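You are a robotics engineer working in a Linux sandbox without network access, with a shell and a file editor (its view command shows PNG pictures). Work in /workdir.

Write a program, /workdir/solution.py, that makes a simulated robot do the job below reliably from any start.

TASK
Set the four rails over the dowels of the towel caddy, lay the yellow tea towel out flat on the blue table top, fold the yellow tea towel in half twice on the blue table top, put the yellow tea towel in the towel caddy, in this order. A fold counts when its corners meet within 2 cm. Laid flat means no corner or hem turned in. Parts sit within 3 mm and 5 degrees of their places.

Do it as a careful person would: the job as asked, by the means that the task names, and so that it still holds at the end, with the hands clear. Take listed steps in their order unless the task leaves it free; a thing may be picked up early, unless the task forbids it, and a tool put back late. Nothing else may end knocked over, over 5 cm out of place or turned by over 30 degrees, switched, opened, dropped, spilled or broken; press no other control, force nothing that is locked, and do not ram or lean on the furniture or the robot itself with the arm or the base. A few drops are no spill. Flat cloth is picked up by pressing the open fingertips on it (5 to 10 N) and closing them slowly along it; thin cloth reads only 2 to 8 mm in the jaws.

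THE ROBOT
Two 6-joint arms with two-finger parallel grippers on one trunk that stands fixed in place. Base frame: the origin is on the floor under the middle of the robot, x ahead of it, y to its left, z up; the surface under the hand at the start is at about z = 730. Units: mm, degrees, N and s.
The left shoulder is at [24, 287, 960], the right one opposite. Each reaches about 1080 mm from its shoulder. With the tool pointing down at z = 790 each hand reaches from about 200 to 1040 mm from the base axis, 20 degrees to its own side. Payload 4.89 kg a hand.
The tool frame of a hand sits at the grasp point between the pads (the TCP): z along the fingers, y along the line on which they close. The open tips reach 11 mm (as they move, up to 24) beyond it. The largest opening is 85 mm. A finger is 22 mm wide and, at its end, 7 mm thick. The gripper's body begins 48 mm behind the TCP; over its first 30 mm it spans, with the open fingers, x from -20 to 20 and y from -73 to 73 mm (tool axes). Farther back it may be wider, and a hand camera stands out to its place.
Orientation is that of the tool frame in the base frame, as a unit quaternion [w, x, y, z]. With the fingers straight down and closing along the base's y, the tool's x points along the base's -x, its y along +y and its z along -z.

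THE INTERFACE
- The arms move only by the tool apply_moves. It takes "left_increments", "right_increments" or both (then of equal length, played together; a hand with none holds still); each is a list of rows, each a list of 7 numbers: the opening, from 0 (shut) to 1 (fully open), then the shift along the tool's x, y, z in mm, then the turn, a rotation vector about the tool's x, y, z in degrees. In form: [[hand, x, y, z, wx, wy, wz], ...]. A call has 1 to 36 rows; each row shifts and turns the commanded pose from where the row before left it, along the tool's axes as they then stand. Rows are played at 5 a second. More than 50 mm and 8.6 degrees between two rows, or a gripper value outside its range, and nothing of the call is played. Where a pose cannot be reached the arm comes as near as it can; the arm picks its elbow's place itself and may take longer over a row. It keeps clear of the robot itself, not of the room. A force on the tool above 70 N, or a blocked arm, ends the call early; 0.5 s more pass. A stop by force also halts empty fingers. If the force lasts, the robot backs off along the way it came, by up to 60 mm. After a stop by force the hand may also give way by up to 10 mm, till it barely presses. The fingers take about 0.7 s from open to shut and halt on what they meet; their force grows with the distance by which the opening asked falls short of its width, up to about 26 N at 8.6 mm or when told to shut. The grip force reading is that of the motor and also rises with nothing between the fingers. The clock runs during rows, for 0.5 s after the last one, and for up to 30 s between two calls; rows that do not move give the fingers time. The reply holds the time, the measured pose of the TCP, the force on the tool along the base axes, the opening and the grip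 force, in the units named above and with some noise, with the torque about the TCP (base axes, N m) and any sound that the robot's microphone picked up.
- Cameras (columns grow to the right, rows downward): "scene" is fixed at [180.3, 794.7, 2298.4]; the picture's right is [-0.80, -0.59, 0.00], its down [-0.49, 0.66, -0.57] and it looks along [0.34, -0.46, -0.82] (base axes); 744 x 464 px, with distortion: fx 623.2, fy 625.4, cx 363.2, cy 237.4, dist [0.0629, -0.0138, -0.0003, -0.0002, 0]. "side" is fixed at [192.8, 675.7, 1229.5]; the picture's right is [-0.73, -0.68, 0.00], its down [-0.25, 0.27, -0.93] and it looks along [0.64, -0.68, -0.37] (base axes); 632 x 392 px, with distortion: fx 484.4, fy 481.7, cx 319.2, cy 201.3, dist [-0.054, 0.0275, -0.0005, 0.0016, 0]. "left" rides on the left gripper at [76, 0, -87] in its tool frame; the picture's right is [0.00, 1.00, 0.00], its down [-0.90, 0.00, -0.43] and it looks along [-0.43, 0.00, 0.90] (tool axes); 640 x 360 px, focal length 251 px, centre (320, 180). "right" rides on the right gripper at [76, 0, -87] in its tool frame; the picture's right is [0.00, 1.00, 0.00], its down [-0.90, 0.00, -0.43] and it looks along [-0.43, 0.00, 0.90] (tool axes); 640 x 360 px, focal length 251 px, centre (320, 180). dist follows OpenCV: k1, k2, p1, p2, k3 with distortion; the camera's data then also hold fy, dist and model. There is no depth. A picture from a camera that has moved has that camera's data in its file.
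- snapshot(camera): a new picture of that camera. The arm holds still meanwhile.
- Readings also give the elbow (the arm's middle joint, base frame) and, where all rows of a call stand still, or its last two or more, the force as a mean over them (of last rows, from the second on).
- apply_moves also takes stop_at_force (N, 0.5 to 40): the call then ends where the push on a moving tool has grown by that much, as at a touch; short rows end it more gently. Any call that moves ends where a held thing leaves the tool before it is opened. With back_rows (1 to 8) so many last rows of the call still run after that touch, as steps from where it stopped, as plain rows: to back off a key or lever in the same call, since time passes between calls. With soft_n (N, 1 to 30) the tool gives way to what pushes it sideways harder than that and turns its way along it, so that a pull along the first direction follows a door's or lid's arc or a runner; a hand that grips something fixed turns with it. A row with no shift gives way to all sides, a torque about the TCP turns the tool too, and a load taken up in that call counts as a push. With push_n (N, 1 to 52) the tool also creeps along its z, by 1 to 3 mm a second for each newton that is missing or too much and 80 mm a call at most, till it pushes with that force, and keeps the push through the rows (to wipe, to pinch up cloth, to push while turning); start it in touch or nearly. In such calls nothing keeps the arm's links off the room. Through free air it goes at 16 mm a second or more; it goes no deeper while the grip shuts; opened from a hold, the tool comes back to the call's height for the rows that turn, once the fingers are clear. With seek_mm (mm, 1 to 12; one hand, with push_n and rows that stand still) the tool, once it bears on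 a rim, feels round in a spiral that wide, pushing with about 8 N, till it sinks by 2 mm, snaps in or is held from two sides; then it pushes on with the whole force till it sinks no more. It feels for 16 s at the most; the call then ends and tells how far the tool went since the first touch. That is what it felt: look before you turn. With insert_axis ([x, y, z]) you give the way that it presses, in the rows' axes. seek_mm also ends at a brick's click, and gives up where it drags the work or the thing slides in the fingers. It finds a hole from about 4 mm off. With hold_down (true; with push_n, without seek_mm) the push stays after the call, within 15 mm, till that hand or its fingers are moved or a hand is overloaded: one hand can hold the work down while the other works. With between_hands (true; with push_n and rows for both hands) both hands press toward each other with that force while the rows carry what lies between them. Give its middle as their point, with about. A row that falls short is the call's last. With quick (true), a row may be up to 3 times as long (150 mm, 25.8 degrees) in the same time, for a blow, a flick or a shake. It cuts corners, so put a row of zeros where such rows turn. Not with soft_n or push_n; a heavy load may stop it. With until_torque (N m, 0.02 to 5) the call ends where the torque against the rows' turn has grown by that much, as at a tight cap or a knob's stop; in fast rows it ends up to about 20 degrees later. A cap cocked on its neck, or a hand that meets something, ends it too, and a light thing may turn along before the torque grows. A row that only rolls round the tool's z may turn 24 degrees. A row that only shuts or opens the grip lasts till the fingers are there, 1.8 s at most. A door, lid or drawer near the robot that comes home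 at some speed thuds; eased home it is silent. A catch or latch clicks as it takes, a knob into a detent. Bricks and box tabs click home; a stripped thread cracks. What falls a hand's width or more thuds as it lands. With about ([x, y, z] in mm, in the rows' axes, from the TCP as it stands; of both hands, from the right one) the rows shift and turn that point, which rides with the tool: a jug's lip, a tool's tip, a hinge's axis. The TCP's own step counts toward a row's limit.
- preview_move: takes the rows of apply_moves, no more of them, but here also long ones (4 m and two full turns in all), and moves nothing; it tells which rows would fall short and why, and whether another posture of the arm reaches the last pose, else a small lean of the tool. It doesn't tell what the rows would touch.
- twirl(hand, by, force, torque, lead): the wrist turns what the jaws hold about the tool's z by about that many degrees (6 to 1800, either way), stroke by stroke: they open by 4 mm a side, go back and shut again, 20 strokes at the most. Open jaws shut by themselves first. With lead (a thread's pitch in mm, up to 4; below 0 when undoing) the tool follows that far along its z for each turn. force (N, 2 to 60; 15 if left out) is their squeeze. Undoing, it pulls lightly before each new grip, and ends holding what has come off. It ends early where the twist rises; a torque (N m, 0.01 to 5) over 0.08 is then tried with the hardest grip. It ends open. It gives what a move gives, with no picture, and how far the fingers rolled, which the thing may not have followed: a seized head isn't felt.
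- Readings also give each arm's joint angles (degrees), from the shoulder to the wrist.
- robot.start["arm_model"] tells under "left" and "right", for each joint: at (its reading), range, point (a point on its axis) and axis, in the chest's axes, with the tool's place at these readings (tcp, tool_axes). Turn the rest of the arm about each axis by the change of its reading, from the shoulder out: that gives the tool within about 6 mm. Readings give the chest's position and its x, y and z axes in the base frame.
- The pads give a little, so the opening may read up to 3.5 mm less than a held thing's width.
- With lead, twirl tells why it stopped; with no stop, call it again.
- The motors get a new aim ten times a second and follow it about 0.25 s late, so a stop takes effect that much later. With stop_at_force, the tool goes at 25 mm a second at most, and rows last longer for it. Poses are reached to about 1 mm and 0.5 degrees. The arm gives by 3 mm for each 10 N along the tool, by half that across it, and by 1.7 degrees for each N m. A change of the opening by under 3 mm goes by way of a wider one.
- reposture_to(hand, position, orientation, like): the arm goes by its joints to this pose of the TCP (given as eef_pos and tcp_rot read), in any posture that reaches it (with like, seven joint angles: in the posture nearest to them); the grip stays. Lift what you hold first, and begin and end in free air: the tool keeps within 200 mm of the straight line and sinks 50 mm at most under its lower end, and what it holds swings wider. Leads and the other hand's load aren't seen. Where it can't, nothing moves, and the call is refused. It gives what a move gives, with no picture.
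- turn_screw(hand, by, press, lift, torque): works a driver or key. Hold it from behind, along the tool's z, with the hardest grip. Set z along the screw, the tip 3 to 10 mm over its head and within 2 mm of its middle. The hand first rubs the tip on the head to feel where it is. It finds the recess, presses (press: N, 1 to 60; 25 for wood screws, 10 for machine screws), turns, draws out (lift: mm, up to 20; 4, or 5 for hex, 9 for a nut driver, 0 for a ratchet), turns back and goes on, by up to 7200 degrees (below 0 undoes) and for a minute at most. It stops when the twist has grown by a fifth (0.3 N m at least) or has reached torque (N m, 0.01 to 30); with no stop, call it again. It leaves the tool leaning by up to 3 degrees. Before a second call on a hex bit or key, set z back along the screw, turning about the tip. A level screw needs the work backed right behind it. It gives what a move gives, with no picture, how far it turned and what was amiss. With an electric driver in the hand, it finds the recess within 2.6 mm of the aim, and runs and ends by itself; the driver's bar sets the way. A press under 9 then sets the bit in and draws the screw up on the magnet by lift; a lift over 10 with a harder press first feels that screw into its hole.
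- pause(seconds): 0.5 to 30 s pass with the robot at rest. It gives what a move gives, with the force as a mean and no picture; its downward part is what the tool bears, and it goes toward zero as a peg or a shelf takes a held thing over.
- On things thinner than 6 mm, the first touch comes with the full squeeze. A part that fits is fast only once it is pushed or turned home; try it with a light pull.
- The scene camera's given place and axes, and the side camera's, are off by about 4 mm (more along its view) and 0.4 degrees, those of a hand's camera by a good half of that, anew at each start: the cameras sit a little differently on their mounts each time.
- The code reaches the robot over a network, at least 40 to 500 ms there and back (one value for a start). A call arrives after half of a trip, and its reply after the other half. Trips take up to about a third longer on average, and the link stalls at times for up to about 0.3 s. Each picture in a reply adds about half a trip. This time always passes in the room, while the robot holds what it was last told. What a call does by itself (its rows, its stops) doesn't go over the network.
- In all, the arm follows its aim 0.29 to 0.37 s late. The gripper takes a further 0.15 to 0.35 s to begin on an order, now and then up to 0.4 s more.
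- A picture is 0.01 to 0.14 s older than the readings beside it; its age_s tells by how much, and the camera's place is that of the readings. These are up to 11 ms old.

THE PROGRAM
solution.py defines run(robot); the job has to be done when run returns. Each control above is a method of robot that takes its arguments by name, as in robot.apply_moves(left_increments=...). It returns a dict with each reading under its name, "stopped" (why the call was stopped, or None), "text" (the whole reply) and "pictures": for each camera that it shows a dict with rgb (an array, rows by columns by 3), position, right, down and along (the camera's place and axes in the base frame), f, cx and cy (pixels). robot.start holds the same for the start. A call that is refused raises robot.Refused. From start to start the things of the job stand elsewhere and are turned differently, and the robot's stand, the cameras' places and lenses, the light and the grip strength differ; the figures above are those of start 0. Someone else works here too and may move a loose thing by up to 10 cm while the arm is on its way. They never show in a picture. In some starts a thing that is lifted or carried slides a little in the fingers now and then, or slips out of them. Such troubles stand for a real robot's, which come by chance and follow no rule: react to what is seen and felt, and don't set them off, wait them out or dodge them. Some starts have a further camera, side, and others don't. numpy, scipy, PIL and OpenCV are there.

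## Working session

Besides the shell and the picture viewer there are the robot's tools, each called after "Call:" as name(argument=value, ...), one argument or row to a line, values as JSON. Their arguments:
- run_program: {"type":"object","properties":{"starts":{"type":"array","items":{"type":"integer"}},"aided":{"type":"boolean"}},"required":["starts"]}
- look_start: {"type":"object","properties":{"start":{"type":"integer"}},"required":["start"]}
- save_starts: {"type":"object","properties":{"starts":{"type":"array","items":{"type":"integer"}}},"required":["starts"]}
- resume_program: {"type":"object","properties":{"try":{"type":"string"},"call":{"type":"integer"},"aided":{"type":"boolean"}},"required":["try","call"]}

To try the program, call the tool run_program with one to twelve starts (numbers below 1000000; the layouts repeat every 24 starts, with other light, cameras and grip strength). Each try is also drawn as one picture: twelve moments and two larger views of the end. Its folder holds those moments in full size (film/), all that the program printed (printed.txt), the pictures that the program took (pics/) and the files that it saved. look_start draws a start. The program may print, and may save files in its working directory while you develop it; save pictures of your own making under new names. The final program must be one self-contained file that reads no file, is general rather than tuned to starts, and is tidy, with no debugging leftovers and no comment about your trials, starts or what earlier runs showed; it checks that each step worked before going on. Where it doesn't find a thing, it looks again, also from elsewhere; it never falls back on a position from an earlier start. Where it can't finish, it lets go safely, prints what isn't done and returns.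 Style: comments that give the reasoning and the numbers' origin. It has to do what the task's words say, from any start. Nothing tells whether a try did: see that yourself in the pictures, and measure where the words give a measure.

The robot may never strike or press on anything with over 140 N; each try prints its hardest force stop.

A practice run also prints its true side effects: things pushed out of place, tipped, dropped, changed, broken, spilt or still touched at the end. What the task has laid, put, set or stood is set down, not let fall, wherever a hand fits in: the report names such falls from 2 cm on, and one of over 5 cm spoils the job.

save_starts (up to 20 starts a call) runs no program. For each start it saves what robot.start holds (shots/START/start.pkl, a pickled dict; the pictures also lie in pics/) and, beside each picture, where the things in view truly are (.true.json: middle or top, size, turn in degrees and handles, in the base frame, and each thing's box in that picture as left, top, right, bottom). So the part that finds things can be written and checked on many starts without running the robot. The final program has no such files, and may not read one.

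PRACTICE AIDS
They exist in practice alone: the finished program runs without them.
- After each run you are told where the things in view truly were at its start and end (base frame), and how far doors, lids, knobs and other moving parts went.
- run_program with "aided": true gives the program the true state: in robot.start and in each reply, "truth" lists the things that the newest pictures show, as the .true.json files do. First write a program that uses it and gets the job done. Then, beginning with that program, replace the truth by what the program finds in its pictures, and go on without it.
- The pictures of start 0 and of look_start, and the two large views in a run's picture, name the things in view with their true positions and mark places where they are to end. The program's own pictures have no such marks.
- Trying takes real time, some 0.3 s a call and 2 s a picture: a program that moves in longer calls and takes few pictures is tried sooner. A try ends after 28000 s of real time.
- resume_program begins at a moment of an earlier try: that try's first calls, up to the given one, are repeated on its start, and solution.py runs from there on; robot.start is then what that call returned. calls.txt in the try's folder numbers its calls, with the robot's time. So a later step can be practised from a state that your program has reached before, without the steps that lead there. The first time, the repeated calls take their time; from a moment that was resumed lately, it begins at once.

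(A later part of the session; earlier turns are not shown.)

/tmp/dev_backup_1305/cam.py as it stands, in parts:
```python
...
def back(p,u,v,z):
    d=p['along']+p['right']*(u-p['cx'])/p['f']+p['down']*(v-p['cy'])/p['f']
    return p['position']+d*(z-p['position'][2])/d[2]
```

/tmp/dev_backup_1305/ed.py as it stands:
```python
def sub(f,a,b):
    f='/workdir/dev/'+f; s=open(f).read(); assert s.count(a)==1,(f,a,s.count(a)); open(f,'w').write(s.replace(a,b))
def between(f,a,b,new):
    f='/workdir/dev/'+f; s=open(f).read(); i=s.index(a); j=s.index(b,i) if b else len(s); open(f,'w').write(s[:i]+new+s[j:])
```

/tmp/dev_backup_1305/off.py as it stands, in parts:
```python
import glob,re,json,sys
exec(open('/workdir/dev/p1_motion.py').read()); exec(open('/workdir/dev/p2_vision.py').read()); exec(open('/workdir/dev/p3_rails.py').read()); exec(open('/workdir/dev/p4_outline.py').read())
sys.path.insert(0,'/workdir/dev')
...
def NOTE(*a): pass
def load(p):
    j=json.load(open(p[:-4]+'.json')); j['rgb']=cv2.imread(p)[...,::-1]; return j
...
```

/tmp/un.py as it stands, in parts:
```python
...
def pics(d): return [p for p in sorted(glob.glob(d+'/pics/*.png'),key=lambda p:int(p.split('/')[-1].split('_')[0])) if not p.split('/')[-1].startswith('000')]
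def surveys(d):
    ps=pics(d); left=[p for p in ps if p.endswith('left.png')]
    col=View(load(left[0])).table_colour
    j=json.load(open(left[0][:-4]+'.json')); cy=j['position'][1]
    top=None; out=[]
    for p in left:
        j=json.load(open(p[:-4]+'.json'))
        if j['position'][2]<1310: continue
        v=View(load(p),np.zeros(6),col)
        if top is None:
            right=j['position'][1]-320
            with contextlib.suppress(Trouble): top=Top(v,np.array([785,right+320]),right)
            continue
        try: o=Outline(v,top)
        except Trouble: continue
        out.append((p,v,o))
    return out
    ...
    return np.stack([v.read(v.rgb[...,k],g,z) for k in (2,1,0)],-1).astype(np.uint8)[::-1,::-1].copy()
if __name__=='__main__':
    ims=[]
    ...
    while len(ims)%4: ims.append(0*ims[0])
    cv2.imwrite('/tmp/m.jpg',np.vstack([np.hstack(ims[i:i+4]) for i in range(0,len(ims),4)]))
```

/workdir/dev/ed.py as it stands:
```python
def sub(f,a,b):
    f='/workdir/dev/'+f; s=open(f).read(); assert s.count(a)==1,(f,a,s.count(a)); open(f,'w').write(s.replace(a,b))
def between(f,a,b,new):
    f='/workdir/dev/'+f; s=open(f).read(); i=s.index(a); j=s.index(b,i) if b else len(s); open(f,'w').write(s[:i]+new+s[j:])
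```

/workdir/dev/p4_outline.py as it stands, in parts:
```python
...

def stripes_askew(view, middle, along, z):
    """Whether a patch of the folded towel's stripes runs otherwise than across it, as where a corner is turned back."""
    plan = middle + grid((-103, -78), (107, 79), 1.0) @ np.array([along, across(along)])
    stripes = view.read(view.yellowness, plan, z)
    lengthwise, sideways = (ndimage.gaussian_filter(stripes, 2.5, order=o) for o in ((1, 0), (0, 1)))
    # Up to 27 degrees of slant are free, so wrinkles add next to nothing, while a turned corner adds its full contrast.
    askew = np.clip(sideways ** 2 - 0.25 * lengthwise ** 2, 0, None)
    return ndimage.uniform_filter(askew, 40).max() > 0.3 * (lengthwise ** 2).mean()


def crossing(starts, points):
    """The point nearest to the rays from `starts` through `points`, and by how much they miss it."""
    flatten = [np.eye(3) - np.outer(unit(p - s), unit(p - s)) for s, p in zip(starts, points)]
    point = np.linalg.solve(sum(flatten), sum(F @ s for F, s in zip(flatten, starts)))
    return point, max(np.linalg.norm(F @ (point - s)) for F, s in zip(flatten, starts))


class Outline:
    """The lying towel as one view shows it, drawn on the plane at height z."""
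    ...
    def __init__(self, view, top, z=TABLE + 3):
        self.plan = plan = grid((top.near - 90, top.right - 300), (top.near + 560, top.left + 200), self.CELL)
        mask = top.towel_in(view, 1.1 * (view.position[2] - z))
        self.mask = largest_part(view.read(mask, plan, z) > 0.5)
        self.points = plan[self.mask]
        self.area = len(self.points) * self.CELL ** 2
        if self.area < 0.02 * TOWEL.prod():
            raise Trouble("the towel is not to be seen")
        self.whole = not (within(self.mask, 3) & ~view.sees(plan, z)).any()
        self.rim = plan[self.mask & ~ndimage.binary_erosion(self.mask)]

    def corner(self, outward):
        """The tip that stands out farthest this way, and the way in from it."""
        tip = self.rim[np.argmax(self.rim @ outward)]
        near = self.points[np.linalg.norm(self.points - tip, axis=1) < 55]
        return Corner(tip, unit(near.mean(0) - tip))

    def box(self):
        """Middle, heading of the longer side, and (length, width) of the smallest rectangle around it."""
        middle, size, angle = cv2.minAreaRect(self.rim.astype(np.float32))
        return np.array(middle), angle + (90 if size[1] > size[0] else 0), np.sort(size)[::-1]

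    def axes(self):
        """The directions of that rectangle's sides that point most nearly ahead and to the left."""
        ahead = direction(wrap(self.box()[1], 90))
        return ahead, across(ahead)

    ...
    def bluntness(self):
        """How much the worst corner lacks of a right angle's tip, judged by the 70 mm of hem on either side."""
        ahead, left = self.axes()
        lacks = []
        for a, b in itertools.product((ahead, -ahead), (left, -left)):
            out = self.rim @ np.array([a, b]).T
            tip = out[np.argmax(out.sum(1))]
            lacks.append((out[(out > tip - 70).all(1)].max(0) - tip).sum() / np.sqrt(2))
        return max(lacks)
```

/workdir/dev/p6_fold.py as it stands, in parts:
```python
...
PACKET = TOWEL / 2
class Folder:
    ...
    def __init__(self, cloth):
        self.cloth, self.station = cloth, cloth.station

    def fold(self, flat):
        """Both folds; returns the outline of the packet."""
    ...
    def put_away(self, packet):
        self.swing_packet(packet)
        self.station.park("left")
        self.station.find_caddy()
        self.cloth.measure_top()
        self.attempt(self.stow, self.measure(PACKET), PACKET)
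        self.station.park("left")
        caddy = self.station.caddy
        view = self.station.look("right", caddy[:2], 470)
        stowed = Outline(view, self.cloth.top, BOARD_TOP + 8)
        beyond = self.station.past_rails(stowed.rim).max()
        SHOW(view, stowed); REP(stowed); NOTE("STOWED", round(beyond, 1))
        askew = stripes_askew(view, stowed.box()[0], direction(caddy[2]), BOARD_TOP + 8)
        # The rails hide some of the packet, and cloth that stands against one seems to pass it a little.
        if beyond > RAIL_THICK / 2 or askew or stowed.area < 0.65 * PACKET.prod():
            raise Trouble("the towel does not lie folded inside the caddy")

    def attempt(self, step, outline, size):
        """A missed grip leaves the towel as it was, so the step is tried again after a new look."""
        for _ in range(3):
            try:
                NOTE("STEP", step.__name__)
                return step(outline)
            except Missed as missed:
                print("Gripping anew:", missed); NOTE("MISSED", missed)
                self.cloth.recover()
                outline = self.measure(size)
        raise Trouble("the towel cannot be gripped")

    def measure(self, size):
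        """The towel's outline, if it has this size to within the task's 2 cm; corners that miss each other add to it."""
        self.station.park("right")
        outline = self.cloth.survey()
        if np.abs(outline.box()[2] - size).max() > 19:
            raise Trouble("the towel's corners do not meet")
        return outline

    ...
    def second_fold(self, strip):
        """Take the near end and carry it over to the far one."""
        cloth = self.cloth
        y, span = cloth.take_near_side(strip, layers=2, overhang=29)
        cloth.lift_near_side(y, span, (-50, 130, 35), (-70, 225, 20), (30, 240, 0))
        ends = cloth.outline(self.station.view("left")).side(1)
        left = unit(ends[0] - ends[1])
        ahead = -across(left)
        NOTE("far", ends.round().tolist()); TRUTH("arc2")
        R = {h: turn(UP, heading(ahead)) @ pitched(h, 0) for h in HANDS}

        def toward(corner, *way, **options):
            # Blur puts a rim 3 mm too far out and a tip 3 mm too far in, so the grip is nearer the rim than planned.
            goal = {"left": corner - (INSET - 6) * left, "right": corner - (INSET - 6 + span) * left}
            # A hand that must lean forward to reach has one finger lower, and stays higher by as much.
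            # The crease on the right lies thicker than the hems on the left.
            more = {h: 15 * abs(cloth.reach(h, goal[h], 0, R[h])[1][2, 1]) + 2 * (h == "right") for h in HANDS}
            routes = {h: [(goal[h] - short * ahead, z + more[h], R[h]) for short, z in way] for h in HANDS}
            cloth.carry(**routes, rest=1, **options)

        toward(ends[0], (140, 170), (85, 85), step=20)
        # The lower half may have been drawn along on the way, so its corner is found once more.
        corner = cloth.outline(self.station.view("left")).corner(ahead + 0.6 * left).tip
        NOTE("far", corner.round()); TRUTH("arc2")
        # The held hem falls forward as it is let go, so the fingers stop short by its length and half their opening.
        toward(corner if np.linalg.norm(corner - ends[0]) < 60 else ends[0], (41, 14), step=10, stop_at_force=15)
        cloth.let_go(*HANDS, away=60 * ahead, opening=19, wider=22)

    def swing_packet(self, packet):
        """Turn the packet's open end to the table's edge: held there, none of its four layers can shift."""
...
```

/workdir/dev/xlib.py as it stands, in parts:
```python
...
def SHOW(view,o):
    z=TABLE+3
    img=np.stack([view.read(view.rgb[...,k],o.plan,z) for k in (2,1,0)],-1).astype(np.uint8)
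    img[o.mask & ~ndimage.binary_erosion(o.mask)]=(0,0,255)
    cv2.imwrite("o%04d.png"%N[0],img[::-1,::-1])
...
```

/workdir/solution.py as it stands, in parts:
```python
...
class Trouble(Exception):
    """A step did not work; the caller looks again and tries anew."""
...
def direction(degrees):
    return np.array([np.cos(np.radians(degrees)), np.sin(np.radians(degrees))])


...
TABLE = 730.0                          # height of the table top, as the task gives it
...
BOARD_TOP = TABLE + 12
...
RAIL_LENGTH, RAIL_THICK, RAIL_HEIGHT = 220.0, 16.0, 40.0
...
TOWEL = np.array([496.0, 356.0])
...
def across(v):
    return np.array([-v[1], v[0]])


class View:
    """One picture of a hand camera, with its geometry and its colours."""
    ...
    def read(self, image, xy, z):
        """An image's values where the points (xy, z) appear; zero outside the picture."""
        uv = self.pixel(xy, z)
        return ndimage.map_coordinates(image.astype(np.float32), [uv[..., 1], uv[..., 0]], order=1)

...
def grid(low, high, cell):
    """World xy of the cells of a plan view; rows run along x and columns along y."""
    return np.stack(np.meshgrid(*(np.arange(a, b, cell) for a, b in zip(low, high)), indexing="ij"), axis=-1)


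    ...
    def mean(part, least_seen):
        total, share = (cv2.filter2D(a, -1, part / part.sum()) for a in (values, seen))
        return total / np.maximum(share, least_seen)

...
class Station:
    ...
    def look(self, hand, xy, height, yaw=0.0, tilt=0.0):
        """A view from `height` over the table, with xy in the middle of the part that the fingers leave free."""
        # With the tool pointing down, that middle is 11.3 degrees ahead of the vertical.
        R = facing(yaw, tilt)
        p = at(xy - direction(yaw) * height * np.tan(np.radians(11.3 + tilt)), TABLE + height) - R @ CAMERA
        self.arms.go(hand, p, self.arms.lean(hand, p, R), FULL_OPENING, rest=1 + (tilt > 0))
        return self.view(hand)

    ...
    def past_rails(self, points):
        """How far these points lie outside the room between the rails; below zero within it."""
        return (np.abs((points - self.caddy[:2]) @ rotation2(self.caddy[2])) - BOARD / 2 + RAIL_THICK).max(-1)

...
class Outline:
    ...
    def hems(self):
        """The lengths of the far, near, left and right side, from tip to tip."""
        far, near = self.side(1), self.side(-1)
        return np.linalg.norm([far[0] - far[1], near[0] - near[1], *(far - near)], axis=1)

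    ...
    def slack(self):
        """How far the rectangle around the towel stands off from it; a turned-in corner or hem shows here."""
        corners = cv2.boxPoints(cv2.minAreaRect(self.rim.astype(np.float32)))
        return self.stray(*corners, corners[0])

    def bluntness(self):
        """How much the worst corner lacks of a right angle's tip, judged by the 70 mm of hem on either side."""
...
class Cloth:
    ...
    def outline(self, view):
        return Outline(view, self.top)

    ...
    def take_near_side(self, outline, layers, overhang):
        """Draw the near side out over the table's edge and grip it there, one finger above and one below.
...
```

```bash
cd /workdir; cp -r dev /tmp/dev_backup_v1; python3 - <<'EOF'
exec(open('dev/ed.py').read())
between('p4_outline.py','def stripes_askew(','def crossing(','')
sub('p4_outline.py','''        self.plan = plan = grid((top.near - 90''','''        self.view, self.z = view, z
        self.plan = plan = grid((top.near - 90''')
sub('p4_outline.py','''        return max(lacks)
''','''        return max(lacks)

    def askew(self, along):
        """Whether a patch of the packet's stripes runs otherwise than across it, as where a corner is turned back."""
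        plan = self.box()[0] + grid((-103, -78), (107, 79), 1.0) @ np.array([along, across(along)])
        stripes = self.view.read(self.view.yellowness, plan, self.z)
        lengthwise, sideways = (ndimage.gaussian_filter(stripes, 2.5, order=o) for o in ((1, 0), (0, 1)))
        # Up to 27 degrees of slant are free, so wrinkles add next to nothing, while a turned corner adds its full contrast.
        slant = np.clip(sideways ** 2 - 0.25 * lengthwise ** 2, 0, None)
        return ndimage.uniform_filter(slant, 40).max() > 0.3 * (lengthwise ** 2).mean()

    def stripe_depth(self, outward, side):
        """How far the second stripe lies in from where the yellow ends, at one end's left (1) or right (-1) corner.

        The towel's ends differ: that is 50 mm at the one hemmed in white, and 74 at the one hemmed in yellow.
        """
        view, inward = self.view, -side * across(outward)
        plan = self.corner(outward - inward).tip + grid((-125, 8), (30, 33), 1.0) @ np.array([outward, inward])
        yellow = ndimage.gaussian_filter1d(view.read(view.yellowness - view.redness, plan, self.z).mean(1), 1)
        stripes = ndimage.gaussian_filter1d(view.read(view.yellowness, plan, self.z).mean(1), 4)
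        end = np.flatnonzero(yellow >= 0.62 * np.percentile(yellow[:115], 65)).max(initial=0)
        depths = np.arange(38, 96)
        return depths[np.argmin(stripes[np.maximum(end - depths, 0)])]
''')
sub('p6_fold.py','''        self.cloth, self.station = cloth, cloth.station
''','''        self.cloth, self.station = cloth, cloth.station
        self.white_end_far = None              # which end lies still in the second fold; in the caddy it is on top
''')
between('p6_fold.py','''        caddy = self.station.caddy
        view = self.station.look("right", caddy[:2], 470)''','''    def attempt(''','''        self.check_stowed()

    def check_stowed(self):
        caddy = self.station.caddy
        along = direction(caddy[2])
        stowed = Outline(self.station.look("right", caddy[:2], 470), self.cloth.top, BOARD_TOP + 8)
        SHOW(stowed.view, stowed); REP(stowed); NOTE("STOWED", stowed.stripe_depth(along, -1), self.white_end_far)
        # The rails hide some of the packet, and cloth that stands against one seems to pass it a little.
        if self.station.past_rails(stowed.rim).max() > RAIL_THICK / 2 or stowed.area < 0.65 * PACKET.prod():
            raise Trouble("the towel does not lie inside the caddy")
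        # A lower half that sticks out adds to the upper one's stripe depth, less the 8 mm of a white hem if it is the
        # lower one's, plus as much if it is the upper one's. These limits are reached some 3 mm before the task's 2 cm.
        if stowed.askew(along) or stowed.stripe_depth(along, -1) > (72 if self.white_end_far else 86):
            raise Trouble("the towel's corners have come apart in the caddy")

''')
sub('p6_fold.py','''        """The towel's outline, if it has this size to within the task's 2 cm; corners that miss each other add to it."""
''','''        """The towel's outline, if it has this size. Blur adds 6 mm, and corners that miss by the task's 2 cm add 10 more."""
''')
sub('p6_fold.py','''        if np.abs(outline.box()[2] - size).max() > 19:
''','''        excess = outline.box()[2] - size
        if excess.max() > 17 or excess.min() < -19:
''')
sub('p6_fold.py','''        y, span = cloth.take_near_side(strip, layers=2, overhang=29)
''','''        self.white_end_far = strip.stripe_depth(-strip.axes()[0], 1) > 60
        y, span = cloth.take_near_side(strip, layers=2, overhang=29)
''')
sub('p6_fold.py','''        # The held hem falls forward as it is let go, so the fingers stop short by its length and half their opening.
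        toward(corner if np.linalg.norm(corner - ends[0]) < 60 else ends[0], (41, 14), step=10, stop_at_force=15)
''','''        # The held hem falls forward as it is let go, so the fingers stop short by its length and half their opening.
        # A white hem blurs 4 mm farther into the blue than a yellow one.
        short = 41 + 4 * self.white_end_far
        toward(corner if np.linalg.norm(corner - ends[0]) < 60 else ends[0], (short, 14), step=10, stop_at_force=15)
''')
EOF
python3 dev/final.py; cat > /tmp/gd7.py <<'EOF'
exec(open('/workdir/dev/off.py').read()); import pickle
data=pickle.load(open('/tmp/stows2.pkl','rb'))
g=lambda C: -1 if C is None else round(max(np.linalg.norm(a-b) for a in C for b in C))
A=[]
for n,v,cad,C,sv,so,o in data:
    so.view,so.z=sv,TABLE+3; o.view,o.z=v,BOARD_TOP+8; al=direction(cad[2])
    w=so.stripe_depth(-so.axes()[0],1)>60; c=int(o.stripe_depth(al,-1))
    A.append((g(C),bool(o.askew(al) or c>(72 if w else 86)),c,bool(w)))
print('redo',[(a[0],a[2]) for a in sorted(A) if a[1]]); print('kept',[(a[0],a[2]) for a in sorted(A) if not a[1] and a[0]>14]); print(max(a[2] for a in A if not a[3]))
EOF
python3 /tmp/gd7.py; grep -n "def check_stowed" -B9 -A16 solution.py
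```

```text
undefined set()
1728 lines; over 130: []
redo [(20, 77), (23, 73), (25, 75), (25, 82), (26, 78), (34, 81), (232, 50)]
kept [(15, 49), (15, 68), (16, 47), (16, 50), (17, 72), (18, 67), (19, 72), (19, 73), (20, 49), (113, 47)]
79
1543-    def put_away(self, packet):
1544-        self.swing_packet(packet)
1545-        self.station.park("left")
1546-        self.station.find_caddy()
1547-        self.cloth.measure_top()
1548-        self.attempt(self.stow, self.measure(PACKET), PACKET)
1549-        self.station.park("left")
1550-        self.check_stowed()
1551-
1552:    def check_stowed(self):
1553-        caddy = self.station.caddy
1554-        along = direction(caddy[2])
1555-        stowed = Outline(self.station.look("right", caddy[:2], 470), self.cloth.top, BOARD_TOP + 8)
1556-        # The rails hide some of the packet, and cloth that stands against one seems to pass it a little.
1557-        if self.station.past_rails(stowed.rim).max() > RAIL_THICK / 2 or stowed.area < 0.65 * PACKET.prod():
1558-            raise Trouble("the towel does not lie inside the caddy")
1559-        # A lower half that sticks out adds to the upper one's stripe depth, less the 8 mm of a white hem if it is the
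1560-        # lower one's, plus as much if it is the upper one's. These limits are reached some 3 mm before the task's 2 cm.
1561-        if stowed.askew(along) or stowed.stripe_depth(along, -1) > (72 if self.white_end_far else 86):
1562-            raise Trouble("the towel's corners have come apart in the caddy")
1563-
1564-    def attempt(self, step, outline, size):
1565-        """A missed grip leaves the towel as it was, so the step is tried again after a new look."""
1566-        for _ in range(3):
1567-            try:
1568-                return step(outline)
```

```bash
cd /workdir; python3 - <<'EOF'
exec(open('dev/ed.py').read())
between('p6_fold.py','''        # A lower half that sticks out adds''','''        if stowed.askew(along)''','''        # The upper half's stripe seems this deep when the lower half sticks out by 17 mm, just short of the task's 2 cm.
''')
EOF
python3 dev/final.py; python3 -c "import solution"; cp solution.py dev/final_v2.py; diff dev/final_v1.py solution.py | grep -c '^[<>]'
```

```text
undefined set()
1727 lines; over 130: []
60
```

Call:
run_program(
  starts=[132,133,134,135,136,137,138,139,140,141,142,143],
)

```text
start 132: the program ran to its end; ended at 2968 s after 1381 calls; force stops 0; side effects: none; picture: runs/067_start132/film.png
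truly, at the start (base frame, mm): caddy rail middle [815.0, -192.0, 750.0], turned 4.0 degrees; caddy rail middle [794.0, -253.0, 750.0], turned -1.0 degrees; caddy rail middle [731.0, -440.0, 750.0], turned -174.0 degrees; caddy rail middle [762.0, -330.0, 750.0], turned -160.0 degrees; yellow tea towel middle [755.0, 417.0, 755.0], its own corners [[835.0, 474.0, 731.0], [829.0, 348.0, 731.0], [769.0, 369.0, 806.0], [758.0, 518.0, 731.0]], 22% lying open; blue table top top [860.0, 110.0, 730.0], turned -90.0 degrees; towel caddy top [785.0, -25.0, 742.0], turned -90.0 degrees; towel caddy middle [785.0, -25.0, 743.0], turned -90.0 degrees; caddy leaflet middle [1047.0, -92.0, 870.0], turned -92.0 degrees
truly, at the end (base frame, mm): caddy rail middle [933.0, -28.0, 762.0], turned 89.0 degrees; caddy rail middle [632.0, -26.0, 762.0], turned 90.0 degrees; caddy rail middle [781.0, -143.0, 762.0], turned 179.0 degrees; caddy rail middle [783.0, 89.0, 762.0], turned 179.0 degrees; yellow tea towel middle [779.0, -29.0, 746.0], its own corners [[890.0, -117.0, 743.0], [891.0, -119.0, 753.0], [892.0, -119.0, 751.0], [903.0, -110.0, 743.0]], 26% lying open; blue table top top [860.0, 110.0, 730.0], turned -90.0 degrees; towel caddy top [783.0, -27.0, 742.0], turned -90.0 degrees; tea towel middle [350.0, -768.0, 915.0], its own corners [[191.0, -643.0, 913.0], [193.0, -648.0, 915.0], [199.0, -647.0, 916.0], [204.0, -648.0, 918.0]], 26% lying open
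Looking at the rails anew: stopped in row 19 (right hand): the held thing left the tool; the commanded pose is now the measured one
Folding anew: the towel's corners have come apart in the caddy
Spreading anew: right hand out of reach, approached as far as the arm can: row 4 (row 4: joint 3 at its end (1 is at the shoulder); short by 14.0 mm and 0.0 degrees)
Folding anew: the towel's corners do not meet
Folding anew: the towel's corners have come apart in the caddy
Spreading anew: two opposite corners were not found
Spreading anew: two opposite corners were not found
The rails are set, and the towel lies folded in the caddy.

start 133: the program ran to its end; ended at 672 s after 306 calls; force stops 0; side effects: none; picture: runs/067_start133/film.png
truly, at the start (base frame, mm): caddy rail middle [796.0, -277.0, 750.0], turned -2.0 degrees; caddy rail middle [745.0, -375.0, 750.0], turned -3.0 degrees; caddy rail middle [810.0, -539.0, 750.0], turned 179.0 degrees; caddy rail middle [727.0, -496.0, 750.0], turned 5.0 degrees; yellow tea towel middle [863.0, 241.0, 753.0], its own corners [[947.0, 294.0, 734.0], [935.0, 163.0, 734.0], [870.0, 224.0, 777.0], [851.0, 364.0, 731.0]], 24% lying open; blue table top top [860.0, 10.0, 730.0], turned -90.0 degrees; towel caddy top [785.0, -125.0, 742.0], turned -90.0 degrees; towel caddy middle [785.0, -125.0, 743.0], turned -90.0 degrees
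truly, at the end (base frame, mm): caddy rail middle [935.0, -125.0, 762.0], turned 90.0 degrees; caddy rail middle [635.0, -124.0, 762.0], turned 90.0 degrees; caddy rail middle [785.0, -241.0, 762.0], turned -180.0 degrees; caddy rail middle [785.0, -9.0, 762.0], turned 0.0 degrees; yellow tea towel middle [797.0, -124.0, 746.0], its own corners [[911.0, -214.0, 745.0], [912.0, -204.0, 746.0], [915.0, -203.0, 751.0], [910.0, -216.0, 743.0]], 27% lying open; blue table top top [860.0, 10.0, 730.0], turned -90.0 degrees; towel caddy top [785.0, -125.0, 742.0], turned -90.0 degrees
The rails are set, and the towel lies folded in the caddy.

start 134: the program ran to its end; ended at 1221 s after 576 calls; force stops 0; side effects: none; picture: runs/067_start134/film.png
truly, at the start (base frame, mm): caddy rail middle [783.0, -230.0, 750.0], turned -3.0 degrees; caddy rail middle [821.0, -294.0, 750.0], turned 0.0 degrees; caddy rail middle [733.0, -340.0, 750.0], turned 2.0 degrees; caddy rail middle [899.0, -432.0, 750.0], turned 0.0 degrees; yellow tea towel middle [842.0, 313.0, 755.0], its own corners [[890.0, 410.0, 731.0], [937.0, 268.0, 734.0], [863.0, 299.0, 782.0], [744.0, 413.0, 731.0]], 22% lying open; blue table top top [860.0, 60.0, 730.0], turned -90.0 degrees; towel caddy top [785.0, -75.0, 742.0], turned -90.0 degrees; towel caddy middle [785.0, -75.0, 743.0], turned -90.0 degrees
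truly, at the end (base frame, mm): caddy rail middle [936.0, -74.0, 762.0], turned 90.0 degrees; caddy rail middle [636.0, -72.0, 762.0], turned 89.0 degrees; caddy rail middle [788.0, 43.0, 762.0], turned 0.0 degrees; caddy rail middle [785.0, -189.0, 762.0], turned 0.0 degrees; yellow tea towel middle [781.0, -72.0, 746.0], its own corners [[888.0, -162.0, 749.0], [900.0, -159.0, 743.0], [900.0, -161.0, 744.0], [886.0, -164.0, 748.0]], 26% lying open; blue table top top [860.0, 60.0, 730.0], turned -90.0 degrees; towel caddy top [786.0, -73.0, 742.0], turned -91.0 degrees
Looking at the rails anew: stopped in row 8 (right hand): the held thing left the tool; the commanded pose is now the measured one
Folding anew: the towel's corners have come apart in the caddy
The rails are set, and the towel lies folded in the caddy.

start 135: the program ran to its end; ended at 734 s after 345 calls; force stops 0; side effects: none; picture: runs/067_start135/film.png
truly, at the start (base frame, mm): caddy rail middle [765.0, -386.0, 750.0], turned -178.0 degrees; caddy rail middle [839.0, -451.0, 750.0], turned -1.0 degrees; caddy rail middle [811.0, -638.0, 750.0], turned -145.0 degrees; caddy rail middle [820.0, -512.0, 750.0], turned -11.0 degrees; yellow tea towel middle [818.0, 129.0, 754.0], its own corners [[893.0, 180.0, 731.0], [889.0, 58.0, 733.0], [843.0, 79.0, 790.0], [816.0, 227.0, 731.0]], 21% lying open; blue table top top [860.0, -90.0, 730.0], turned -90.0 degrees; towel caddy top [785.0, -225.0, 742.0], turned -90.0 degrees; towel caddy middle [785.0, -225.0, 743.0], turned -90.0 degrees
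truly, at the end (base frame, mm): caddy rail middle [935.0, -225.0, 762.0], turned -90.0 degrees; caddy rail middle [634.0, -225.0, 762.0], turned 90.0 degrees; caddy rail middle [784.0, -340.0, 762.0], turned -180.0 degrees; caddy rail middle [785.0, -108.0, 762.0], turned 0.0 degrees; yellow tea towel middle [801.0, -226.0, 746.0], its own corners [[916.0, -311.0, 745.0], [916.0, -305.0, 746.0], [923.0, -304.0, 747.0], [917.0, -313.0, 743.0]], 26% lying open; blue table top top [860.0, -90.0, 730.0], turned -90.0 degrees; towel caddy top [785.0, -224.0, 742.0], turned -90.0 degrees; towel caddy middle [785.0, -224.0, 743.0], turned -90.0 degrees
The rails are set, and the towel lies folded in the caddy.

start 136: the program ran to its end; ended at 776 s after 348 calls; force stops 0; side effects: none; picture: runs/067_start136/film.png
truly, at the start (base frame, mm): caddy rail middle [760.0, -446.0, 750.0], turned 1.0 degrees; caddy rail middle [807.0, -274.0, 750.0], turned 0.0 degrees; caddy rail middle [767.0, -338.0, 750.0], turned 10.0 degrees; caddy rail middle [736.0, -530.0, 750.0], turned 14.0 degrees; yellow tea towel middle [783.0, 260.0, 752.0], its own corners [[864.0, 309.0, 731.0], [846.0, 176.0, 733.0], [769.0, 246.0, 803.0], [807.0, 366.0, 734.0]], 23% lying open; blue table top top [860.0, 10.0, 730.0], turned -90.0 degrees; towel caddy top [785.0, -125.0, 742.0], turned -90.0 degrees; towel caddy middle [785.0, -125.0, 743.0], turned -90.0 degrees
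truly, at the end (base frame, mm): caddy rail middle [785.0, -9.0, 762.0], turned 0.0 degrees; caddy rail middle [935.0, -125.0, 762.0], turned 90.0 degrees; caddy rail middle [634.0, -125.0, 762.0], turned 90.0 degrees; caddy rail middle [785.0, -241.0, 762.0], turned 0.0 degrees; yellow tea towel middle [789.0, -136.0, 746.0], its own corners [[912.0, -211.0, 743.0], [912.0, -208.0, 759.0], [911.0, -210.0, 753.0], [911.0, -210.0, 748.0]], 26% lying open; blue table top top [860.0, 10.0, 730.0], turned -90.0 degrees; towel caddy top [785.0, -125.0, 742.0], turned -90.0 degrees
Spreading anew: the towel has been pulled out of the fingers
The rails are set, and the towel lies folded in the caddy.

start 137: the program ran to its end; ended at 1675 s after 775 calls; force stops 0; side effects: none; picture: runs/067_start137/film.png
truly, at the start (base frame, mm): caddy rail middle [738.0, -478.0, 750.0], turned 12.0 degrees; caddy rail middle [777.0, -329.0, 750.0], turned 9.0 degrees; caddy rail middle [819.0, -382.0, 750.0], turned 0.0 degrees; caddy rail middle [857.0, -416.0, 750.0], turned -179.0 degrees; yellow tea towel middle [829.0, 280.0, 752.0], its own corners [[897.0, 336.0, 731.0], [901.0, 214.0, 732.0], [834.0, 225.0, 807.0], [799.0, 403.0, 731.0]], 22% lying open; blue table top top [860.0, 10.0, 730.0], turned -90.0 degrees; towel caddy top [785.0, -125.0, 742.0], turned -90.0 degrees; towel caddy middle [785.0, -125.0, 743.0], turned -90.0 degrees
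truly, at the end (base frame, mm): 
Looking at the rails anew: stopped in row 14 (right hand): the held thing left the tool; the commanded pose is now the measured one
Looking at the rails anew: the rail has left the fingers
Looking at the rails anew: the rail has left the fingers
Spreading anew: two opposite corners were not found
Not done: laying the towel out flat, folding it twice, putting it in the caddy (the towel does not come to lie flat).

start 138: the program ran to its end; ended at 809 s after 438 calls; force stops 0; side effects: none; picture: runs/067_start138/film.png
truly, at the start (base frame, mm): caddy rail middle [763.0, -190.0, 750.0], turned 6.0 degrees; caddy rail middle [807.0, -246.0, 750.0], turned -6.0 degrees; caddy rail middle [823.0, -428.0, 750.0], turned -171.0 degrees; caddy rail middle [738.0, -327.0, 750.0], turned 18.0 degrees; yellow tea towel middle [785.0, 436.0, 754.0], its own corners [[846.0, 504.0, 731.0], [864.0, 382.0, 733.0], [797.0, 376.0, 812.0], [739.0, 549.0, 731.0]], 22% lying open; blue table top top [860.0, 110.0, 730.0], turned -90.0 degrees; towel caddy top [785.0, -25.0, 742.0], turned -90.0 degrees; towel caddy middle [785.0, -25.0, 743.0], turned -90.0 degrees
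truly, at the end (base frame, mm): caddy rail middle [936.0, -26.0, 762.0], turned 90.0 degrees; caddy rail middle [635.0, -26.0, 762.0], turned 90.0 degrees; caddy rail middle [784.0, -141.0, 762.0], turned 180.0 degrees; caddy rail middle [785.0, 90.0, 762.0], turned 0.0 degrees; yellow tea towel middle [791.0, -29.0, 746.0], its own corners [[924.0, -108.0, 752.0], [893.0, -110.0, 746.0], [897.0, -105.0, 747.0], [926.0, -106.0, 752.0]], 27% lying open; blue table top top [860.0, 110.0, 730.0], turned -90.0 degrees; towel caddy top [785.0, -25.0, 742.0], turned -90.0 degrees; tea towel middle [350.0, -768.0, 915.0], its own corners [[191.0, -643.0, 913.0], [193.0, -648.0, 915.0], [199.0, -647.0, 916.0], [204.0, -648.0, 918.0]], 26% lying open
Looking at the rails anew: stopped in row 17 (right hand): the held thing left the tool; the commanded pose is now the measured one
Looking at the rails anew: stopped in row 1 (right hand): the held thing left the tool; the commanded pose is now the measured one
Looking at the rails anew: stopped in row 4 (right hand): the held thing left the tool; the commanded pose is now the measured one
The rails are set, and the towel lies folded in the caddy.

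start 139: the program ran to its end; ended at 871 s after 429 calls; force stops 0; side effects: none; picture: runs/067_start139/film.png
truly, at the start (base frame, mm): caddy rail middle [785.0, -220.0, 750.0], turned 4.0 degrees; caddy rail middle [753.0, -463.0, 750.0], turned -17.0 degrees; caddy rail middle [834.0, -307.0, 750.0], turned 8.0 degrees; caddy rail middle [868.0, -385.0, 750.0], turned -178.0 degrees; yellow tea towel middle [844.0, 374.0, 753.0], its own corners [[910.0, 443.0, 731.0], [926.0, 321.0, 733.0], [854.0, 331.0, 805.0], [834.0, 475.0, 737.0]], 22% lying open; blue table top top [860.0, 110.0, 730.0], turned -90.0 degrees; towel caddy top [785.0, -25.0, 742.0], turned -90.0 degrees; towel caddy middle [785.0, -25.0, 743.0], turned -90.0 degrees
truly, at the end (base frame, mm): caddy rail middle [935.0, -26.0, 762.0], turned 90.0 degrees; caddy rail middle [785.0, -141.0, 762.0], turned 0.0 degrees; caddy rail middle [635.0, -26.0, 762.0], turned 90.0 degrees; caddy rail middle [785.0, 91.0, 762.0], turned 180.0 degrees; yellow tea towel middle [787.0, -27.0, 746.0], its own corners [[905.0, -102.0, 743.0], [903.0, -114.0, 751.0], [906.0, -114.0, 746.0], [906.0, -106.0, 744.0]], 26% lying open; blue table top top [860.0, 110.0, 730.0], turned -90.0 degrees; towel caddy top [785.0, -25.0, 742.0], turned -90.0 degrees; tea towel middle [350.0, -768.0, 915.0], its own corners [[191.0, -643.0, 913.0], [193.0, -648.0, 915.0], [199.0, -647.0, 916.0], [204.0, -648.0, 918.0]], 26% lying open
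Spreading anew: left hand out of reach, approached as far as the arm can: row 3 (row 3: the arm would meet the other arm; short by 22.0 mm and 7.0 degrees)
Spreading anew: left hand out of reach, approached as far as the arm can: row 3 (row 3: the arm would meet the other arm; short by 23.0 mm and 7.0 degrees)
The rails are set, and the towel lies folded in the caddy.

start 140: the program ran to its end; ended at 735 s after 329 calls; force stops 0; side effects: none; picture: runs/067_start140/film.png
truly, at the start (base frame, mm): caddy rail middle [811.0, -635.0, 750.0], turned 10.0 degrees; caddy rail middle [719.0, -422.0, 750.0], turned -6.0 degrees; caddy rail middle [771.0, -491.0, 750.0], turned -2.0 degrees; caddy rail middle [816.0, -557.0, 750.0], turned -3.0 degrees; yellow tea towel middle [832.0, 120.0, 754.0], its own corners [[872.0, 210.0, 731.0], [935.0, 93.0, 733.0], [855.0, 82.0, 808.0], [754.0, 207.0, 731.0]], 22% lying open; blue table top top [860.0, -90.0, 730.0], turned -90.0 degrees; towel caddy top [785.0, -225.0, 742.0], turned -90.0 degrees; towel caddy middle [785.0, -225.0, 743.0], turned -90.0 degrees
truly, at the end (base frame, mm): caddy rail middle [785.0, -341.0, 762.0], turned 0.0 degrees; caddy rail middle [935.0, -226.0, 762.0], turned 90.0 degrees; caddy rail middle [634.0, -225.0, 762.0], turned 90.0 degrees; caddy rail middle [785.0, -110.0, 762.0], turned 0.0 degrees; yellow tea towel middle [785.0, -228.0, 746.0], its own corners [[899.0, -309.0, 749.0], [899.0, -317.0, 745.0], [900.0, -318.0, 743.0], [901.0, -311.0, 753.0]], 26% lying open; blue table top top [860.0, -90.0, 730.0], turned -90.0 degrees; towel caddy top [785.0, -226.0, 742.0], turned -90.0 degrees; towel caddy middle [785.0, -226.0, 743.0], turned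 -90.0 degrees
The rails are set, and the towel lies folded in the caddy.

start 141: the program ran to its end; ended at 720 s after 334 calls; force stops 0; side effects: none; picture: runs/067_start141/film.png
truly, at the start (base frame, mm): caddy rail middle [749.0, -291.0, 750.0], turned -2.0 degrees; caddy rail middle [805.0, -337.0, 750.0], turned 3.0 degrees; caddy rail middle [723.0, -548.0, 750.0], turned 158.0 degrees; caddy rail middle [911.0, -449.0, 750.0], turned 178.0 degrees; yellow tea towel middle [827.0, 257.0, 750.0], its own corners [[908.0, 308.0, 731.0], [878.0, 177.0, 732.0], [846.0, 201.0, 786.0], [829.0, 373.0, 731.0]], 22% lying open; blue table top top [860.0, 10.0, 730.0], turned -90.0 degrees; towel caddy top [785.0, -125.0, 742.0], turned -90.0 degrees; towel caddy middle [785.0, -125.0, 743.0], turned -90.0 degrees
truly, at the end (base frame, mm): caddy rail middle [935.0, -125.0, 762.0], turned 90.0 degrees; caddy rail middle [635.0, -125.0, 762.0], turned 90.0 degrees; caddy rail middle [785.0, -241.0, 762.0], turned -180.0 degrees; caddy rail middle [784.0, -9.0, 762.0], turned 180.0 degrees; yellow tea towel middle [781.0, -130.0, 746.0], its own corners [[830.0, -204.0, 745.0], [895.0, -208.0, 757.0], [905.0, -207.0, 753.0], [904.0, -208.0, 743.0]], 26% lying open; blue table top top [860.0, 10.0, 730.0], turned -90.0 degrees; towel caddy top [784.0, -125.0, 742.0], turned -90.0 degrees
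The rails are set, and the towel lies folded in the caddy.

start 142: the program ran to its end; ended at 735 s after 346 calls; force stops 0; side effects: none; picture: runs/067_start142/film.png
truly, at the start (base frame, mm): caddy rail middle [790.0, -187.0, 750.0], turned -5.0 degrees; caddy rail middle [792.0, -239.0, 750.0], turned -2.0 degrees; caddy rail middle [789.0, -278.0, 750.0], turned 0.0 degrees; caddy rail middle [668.0, -415.0, 750.0], turned -113.0 degrees; yellow tea towel middle [732.0, 344.0, 755.0], its own corners [[785.0, 425.0, 731.0], [823.0, 303.0, 732.0], [748.0, 295.0, 815.0], [696.0, 440.0, 735.0]], 21% lying open; blue table top top [860.0, 110.0, 730.0], turned -90.0 degrees; towel caddy top [785.0, -25.0, 742.0], turned -90.0 degrees; tea towel middle [350.0, -768.0, 915.0], its own corners [[191.0, -643.0, 913.0], [193.0, -648.0, 915.0], [199.0, -647.0, 916.0], [204.0, -648.0, 918.0]], 26% lying open; top left unit drawer middle [270.0, -856.0, 776.0], slid to 0.0 (shut 0.0, open 600.0)
truly, at the end (base frame, mm): caddy rail middle [936.0, -25.0, 762.0], turned 90.0 degrees; caddy rail middle [635.0, -24.0, 762.0], turned 90.0 degrees; caddy rail middle [786.0, 92.0, 762.0], turned 0.0 degrees; caddy rail middle [785.0, -141.0, 762.0], turned 180.0 degrees; yellow tea towel middle [779.0, -31.0, 746.0], its own corners [[899.0, -110.0, 752.0], [901.0, -107.0, 743.0], [898.0, -107.0, 745.0], [898.0, -111.0, 746.0]], 25% lying open; blue table top top [860.0, 110.0, 730.0], turned -90.0 degrees; towel caddy top [785.0, -25.0, 742.0], turned -90.0 degrees; tea towel middle [350.0, -768.0, 915.0], its own corners [[191.0, -643.0, 913.0], [193.0, -648.0, 915.0], [199.0, -647.0, 916.0], [204.0, -648.0, 918.0]], 26% lying open
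truly, parts that move: top left unit drawer slides from 0 (shut) to 600 (open) mm: 0 at the start, 0 to 0 on the way, 0 at the end
The rails are set, and the towel lies folded in the caddy.

start 143: the program ran to its end; ended at 859 s after 357 calls; force stops 0; side effects: none; picture: runs/067_start143/film.png
truly, at the start (base frame, mm): caddy rail middle [703.0, -289.0, 750.0], turned 5.0 degrees; caddy rail middle [834.0, -378.0, 750.0], turned -4.0 degrees; caddy rail middle [814.0, -427.0, 750.0], turned 0.0 degrees; caddy rail middle [712.0, -541.0, 750.0], turned 27.0 degrees; yellow tea towel middle [846.0, 285.0, 754.0], its own corners [[932.0, 323.0, 731.0], [909.0, 204.0, 731.0], [843.0, 224.0, 805.0], [856.0, 380.0, 733.0]], 21% lying open; blue table top top [860.0, 10.0, 730.0], turned -90.0 degrees; towel caddy top [785.0, -125.0, 742.0], turned -90.0 degrees
truly, at the end (base frame, mm): caddy rail middle [925.0, -116.0, 762.0], turned 91.0 degrees; caddy rail middle [625.0, -123.0, 762.0], turned 91.0 degrees; caddy rail middle [772.0, -3.0, 762.0], turned 1.0 degrees; caddy rail middle [777.0, -235.0, 762.0], turned 1.0 degrees; yellow tea towel middle [774.0, -124.0, 746.0], its own corners [[895.0, -202.0, 745.0], [892.0, -203.0, 746.0], [894.0, -203.0, 748.0], [895.0, -204.0, 743.0]], 26% lying open; blue table top top [860.0, 10.0, 730.0], turned -90.0 degrees; towel caddy top [774.0, -119.0, 742.0], turned -89.0 degrees
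Looking at the rails anew: the rail is not seen in its place
The rails are set, and the towel lies folded in the caddy.
```

```bash
cd /workdir; cmp solution.py dev/final_v2.py && echo same_as_v2; cat > /tmp/f3.py <<'EOF'
src=open('/tmp/un.py').read().split("if __name__")[0]; exec(src)
rows=[]
S=surveys('/workdir/runs/067_start137'); ims=[]
for p,v,o in S:
    print(p.split('/')[-1][:3],o.box()[2].round().astype(int),o.hems().round().astype(int),round(o.slack()),round(o.bluntness(),1),round(o.rim[:,0].min()),round(o.area/TOWEL.prod(),2),end=' | ')
big=[s for s in S if s[2].area>0.9*TOWEL.prod()]
for p,v,o in (big[1::max(len(big)//4,1)]+S[-4:])[:4]:
    im=np.stack([v.read(v.rgb[...,k],o.plan,TABLE+3) for k in (2,1,0)],-1).astype(np.uint8); im[o.mask&~ndimage.binary_erosion(o.mask)]=(0,0,255)
    im=im[::-1,::-1][40:400,130:600].copy(); cv2.putText(im,'137 '+p.split('/')[-1][:3],(5,18),0,0.6,(0,0,255),2); ims.append(cv2.resize(im,(470,360)))
rows.append(np.hstack(ims))
ims=[]
for n in (138,141):
    d='/workdir/runs/067_start%d'%n; S=surveys(d); k=max(i for i,(p,v,o) in enumerate(S) if o.area>0.9*TOWEL.prod())
    print('\n',n,[(p.split('/')[-1][:3],*o.box()[2].round().astype(int).tolist()) for p,v,o in S[k:]])
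    P=[s for s in S[k:] if s[2].area<0.35*TOWEL.prod()]
    for s in (P[0],P[-1]): ims.append(cv2.resize(plan(*s[1:],size=(300,260),cell=0.8),(313,360)))
    ps=pics(d); k=max(i for i,p in enumerate(ps) if p.endswith('left.png')); v=View(load(ps[k+1])); c=v.position[:2]+[94,0]
    g=grid(c-[150,130],c+[150,130],0.8); ims.append(cv2.resize(np.stack([v.read(v.rgb[...,k],g,BOARD_TOP+6) for k in (2,1,0)],-1).astype(np.uint8)[::-1,::-1].copy(),(313,360)))
    cv2.putText(ims[-3],str(n),(5,18),0,0.6,(0,0,255),2)
rows.append(cv2.resize(np.hstack(ims),(1880,360)))
cv2.imwrite('/tmp/m.jpg',np.vstack(rows))
EOF
python3 /tmp/f3.py
```

```text
same_as_v2
276 [234 220] [143 172 187 178] 55 41.0 718 0.22 | 354 [510 341] [483 498 299 336] 33 9.9 570 0.88 | 364 [507 342] [446 494 306 338] 36 18.5 616 0.88 | 385 [507 304] [495 503 290 293] 15 9.9 570 0.84 | 394 [506 363] [478 486 354 333] 24 16.9 594 1.01 | 415 [502 300] [488 500 287 287] 11 7.4 573 0.82 | 424 [503 366] [482 495 361 336] 20 13.7 591 1.01 | 444 [506 301] [498 498 288 293] 15 8.7 573 0.83 | 454 [505 361] [485 491 353 334] 21 14.8 592 1.01 | 595 [505 360] [482 498 344 346] 18 9.5 570 0.99 | 605 [502 362] [478 497 354 333] 25 14.5 594 1.0 | 625 [504 302] [492 497 291 291] 11 8.5 573 0.83 | 634 [506 364] [473 494 356 333] 20 16.8 586 1.01 | 654 [502 298] [495 500 287 290] 9 7.4 574 0.83 | 663 [504 364] [478 497 358 336] 20 13.8 591 1.01 | 683 [505 317] [492 503 306 291] 23 8.7 573 0.87 | 692 [505 363] [481 494 359 333] 21 14.6 594 1.01 | 745 [502 344] [479 491 302 315] 42 29.7 573 0.88 | 754 [501 342] [476 492 308 302] 41 31.8 612 0.87 | 774 [501 315] [491 498 303 291] 12 8.5 571 0.86 | 783 [508 361] [481 488 354 342] 22 15.9 588 1.01 | 802 [504 303] [489 500 293 287] 13 8.4 573 0.83 | 812 [503 363] [462 497 359 350] 19 14.2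 594 1.0 | 
 138 [('387', 508, 365), ('407', 507, 186), ('417', 503, 188), ('439', 246, 187), ('452', 247, 191), ('456', 248, 192)]

 141 [('280', 495, 359), ('301', 499, 181), ('310', 504, 182), ('333', 254, 187), ('346', 250, 189), ('350', 249, 189)]
```

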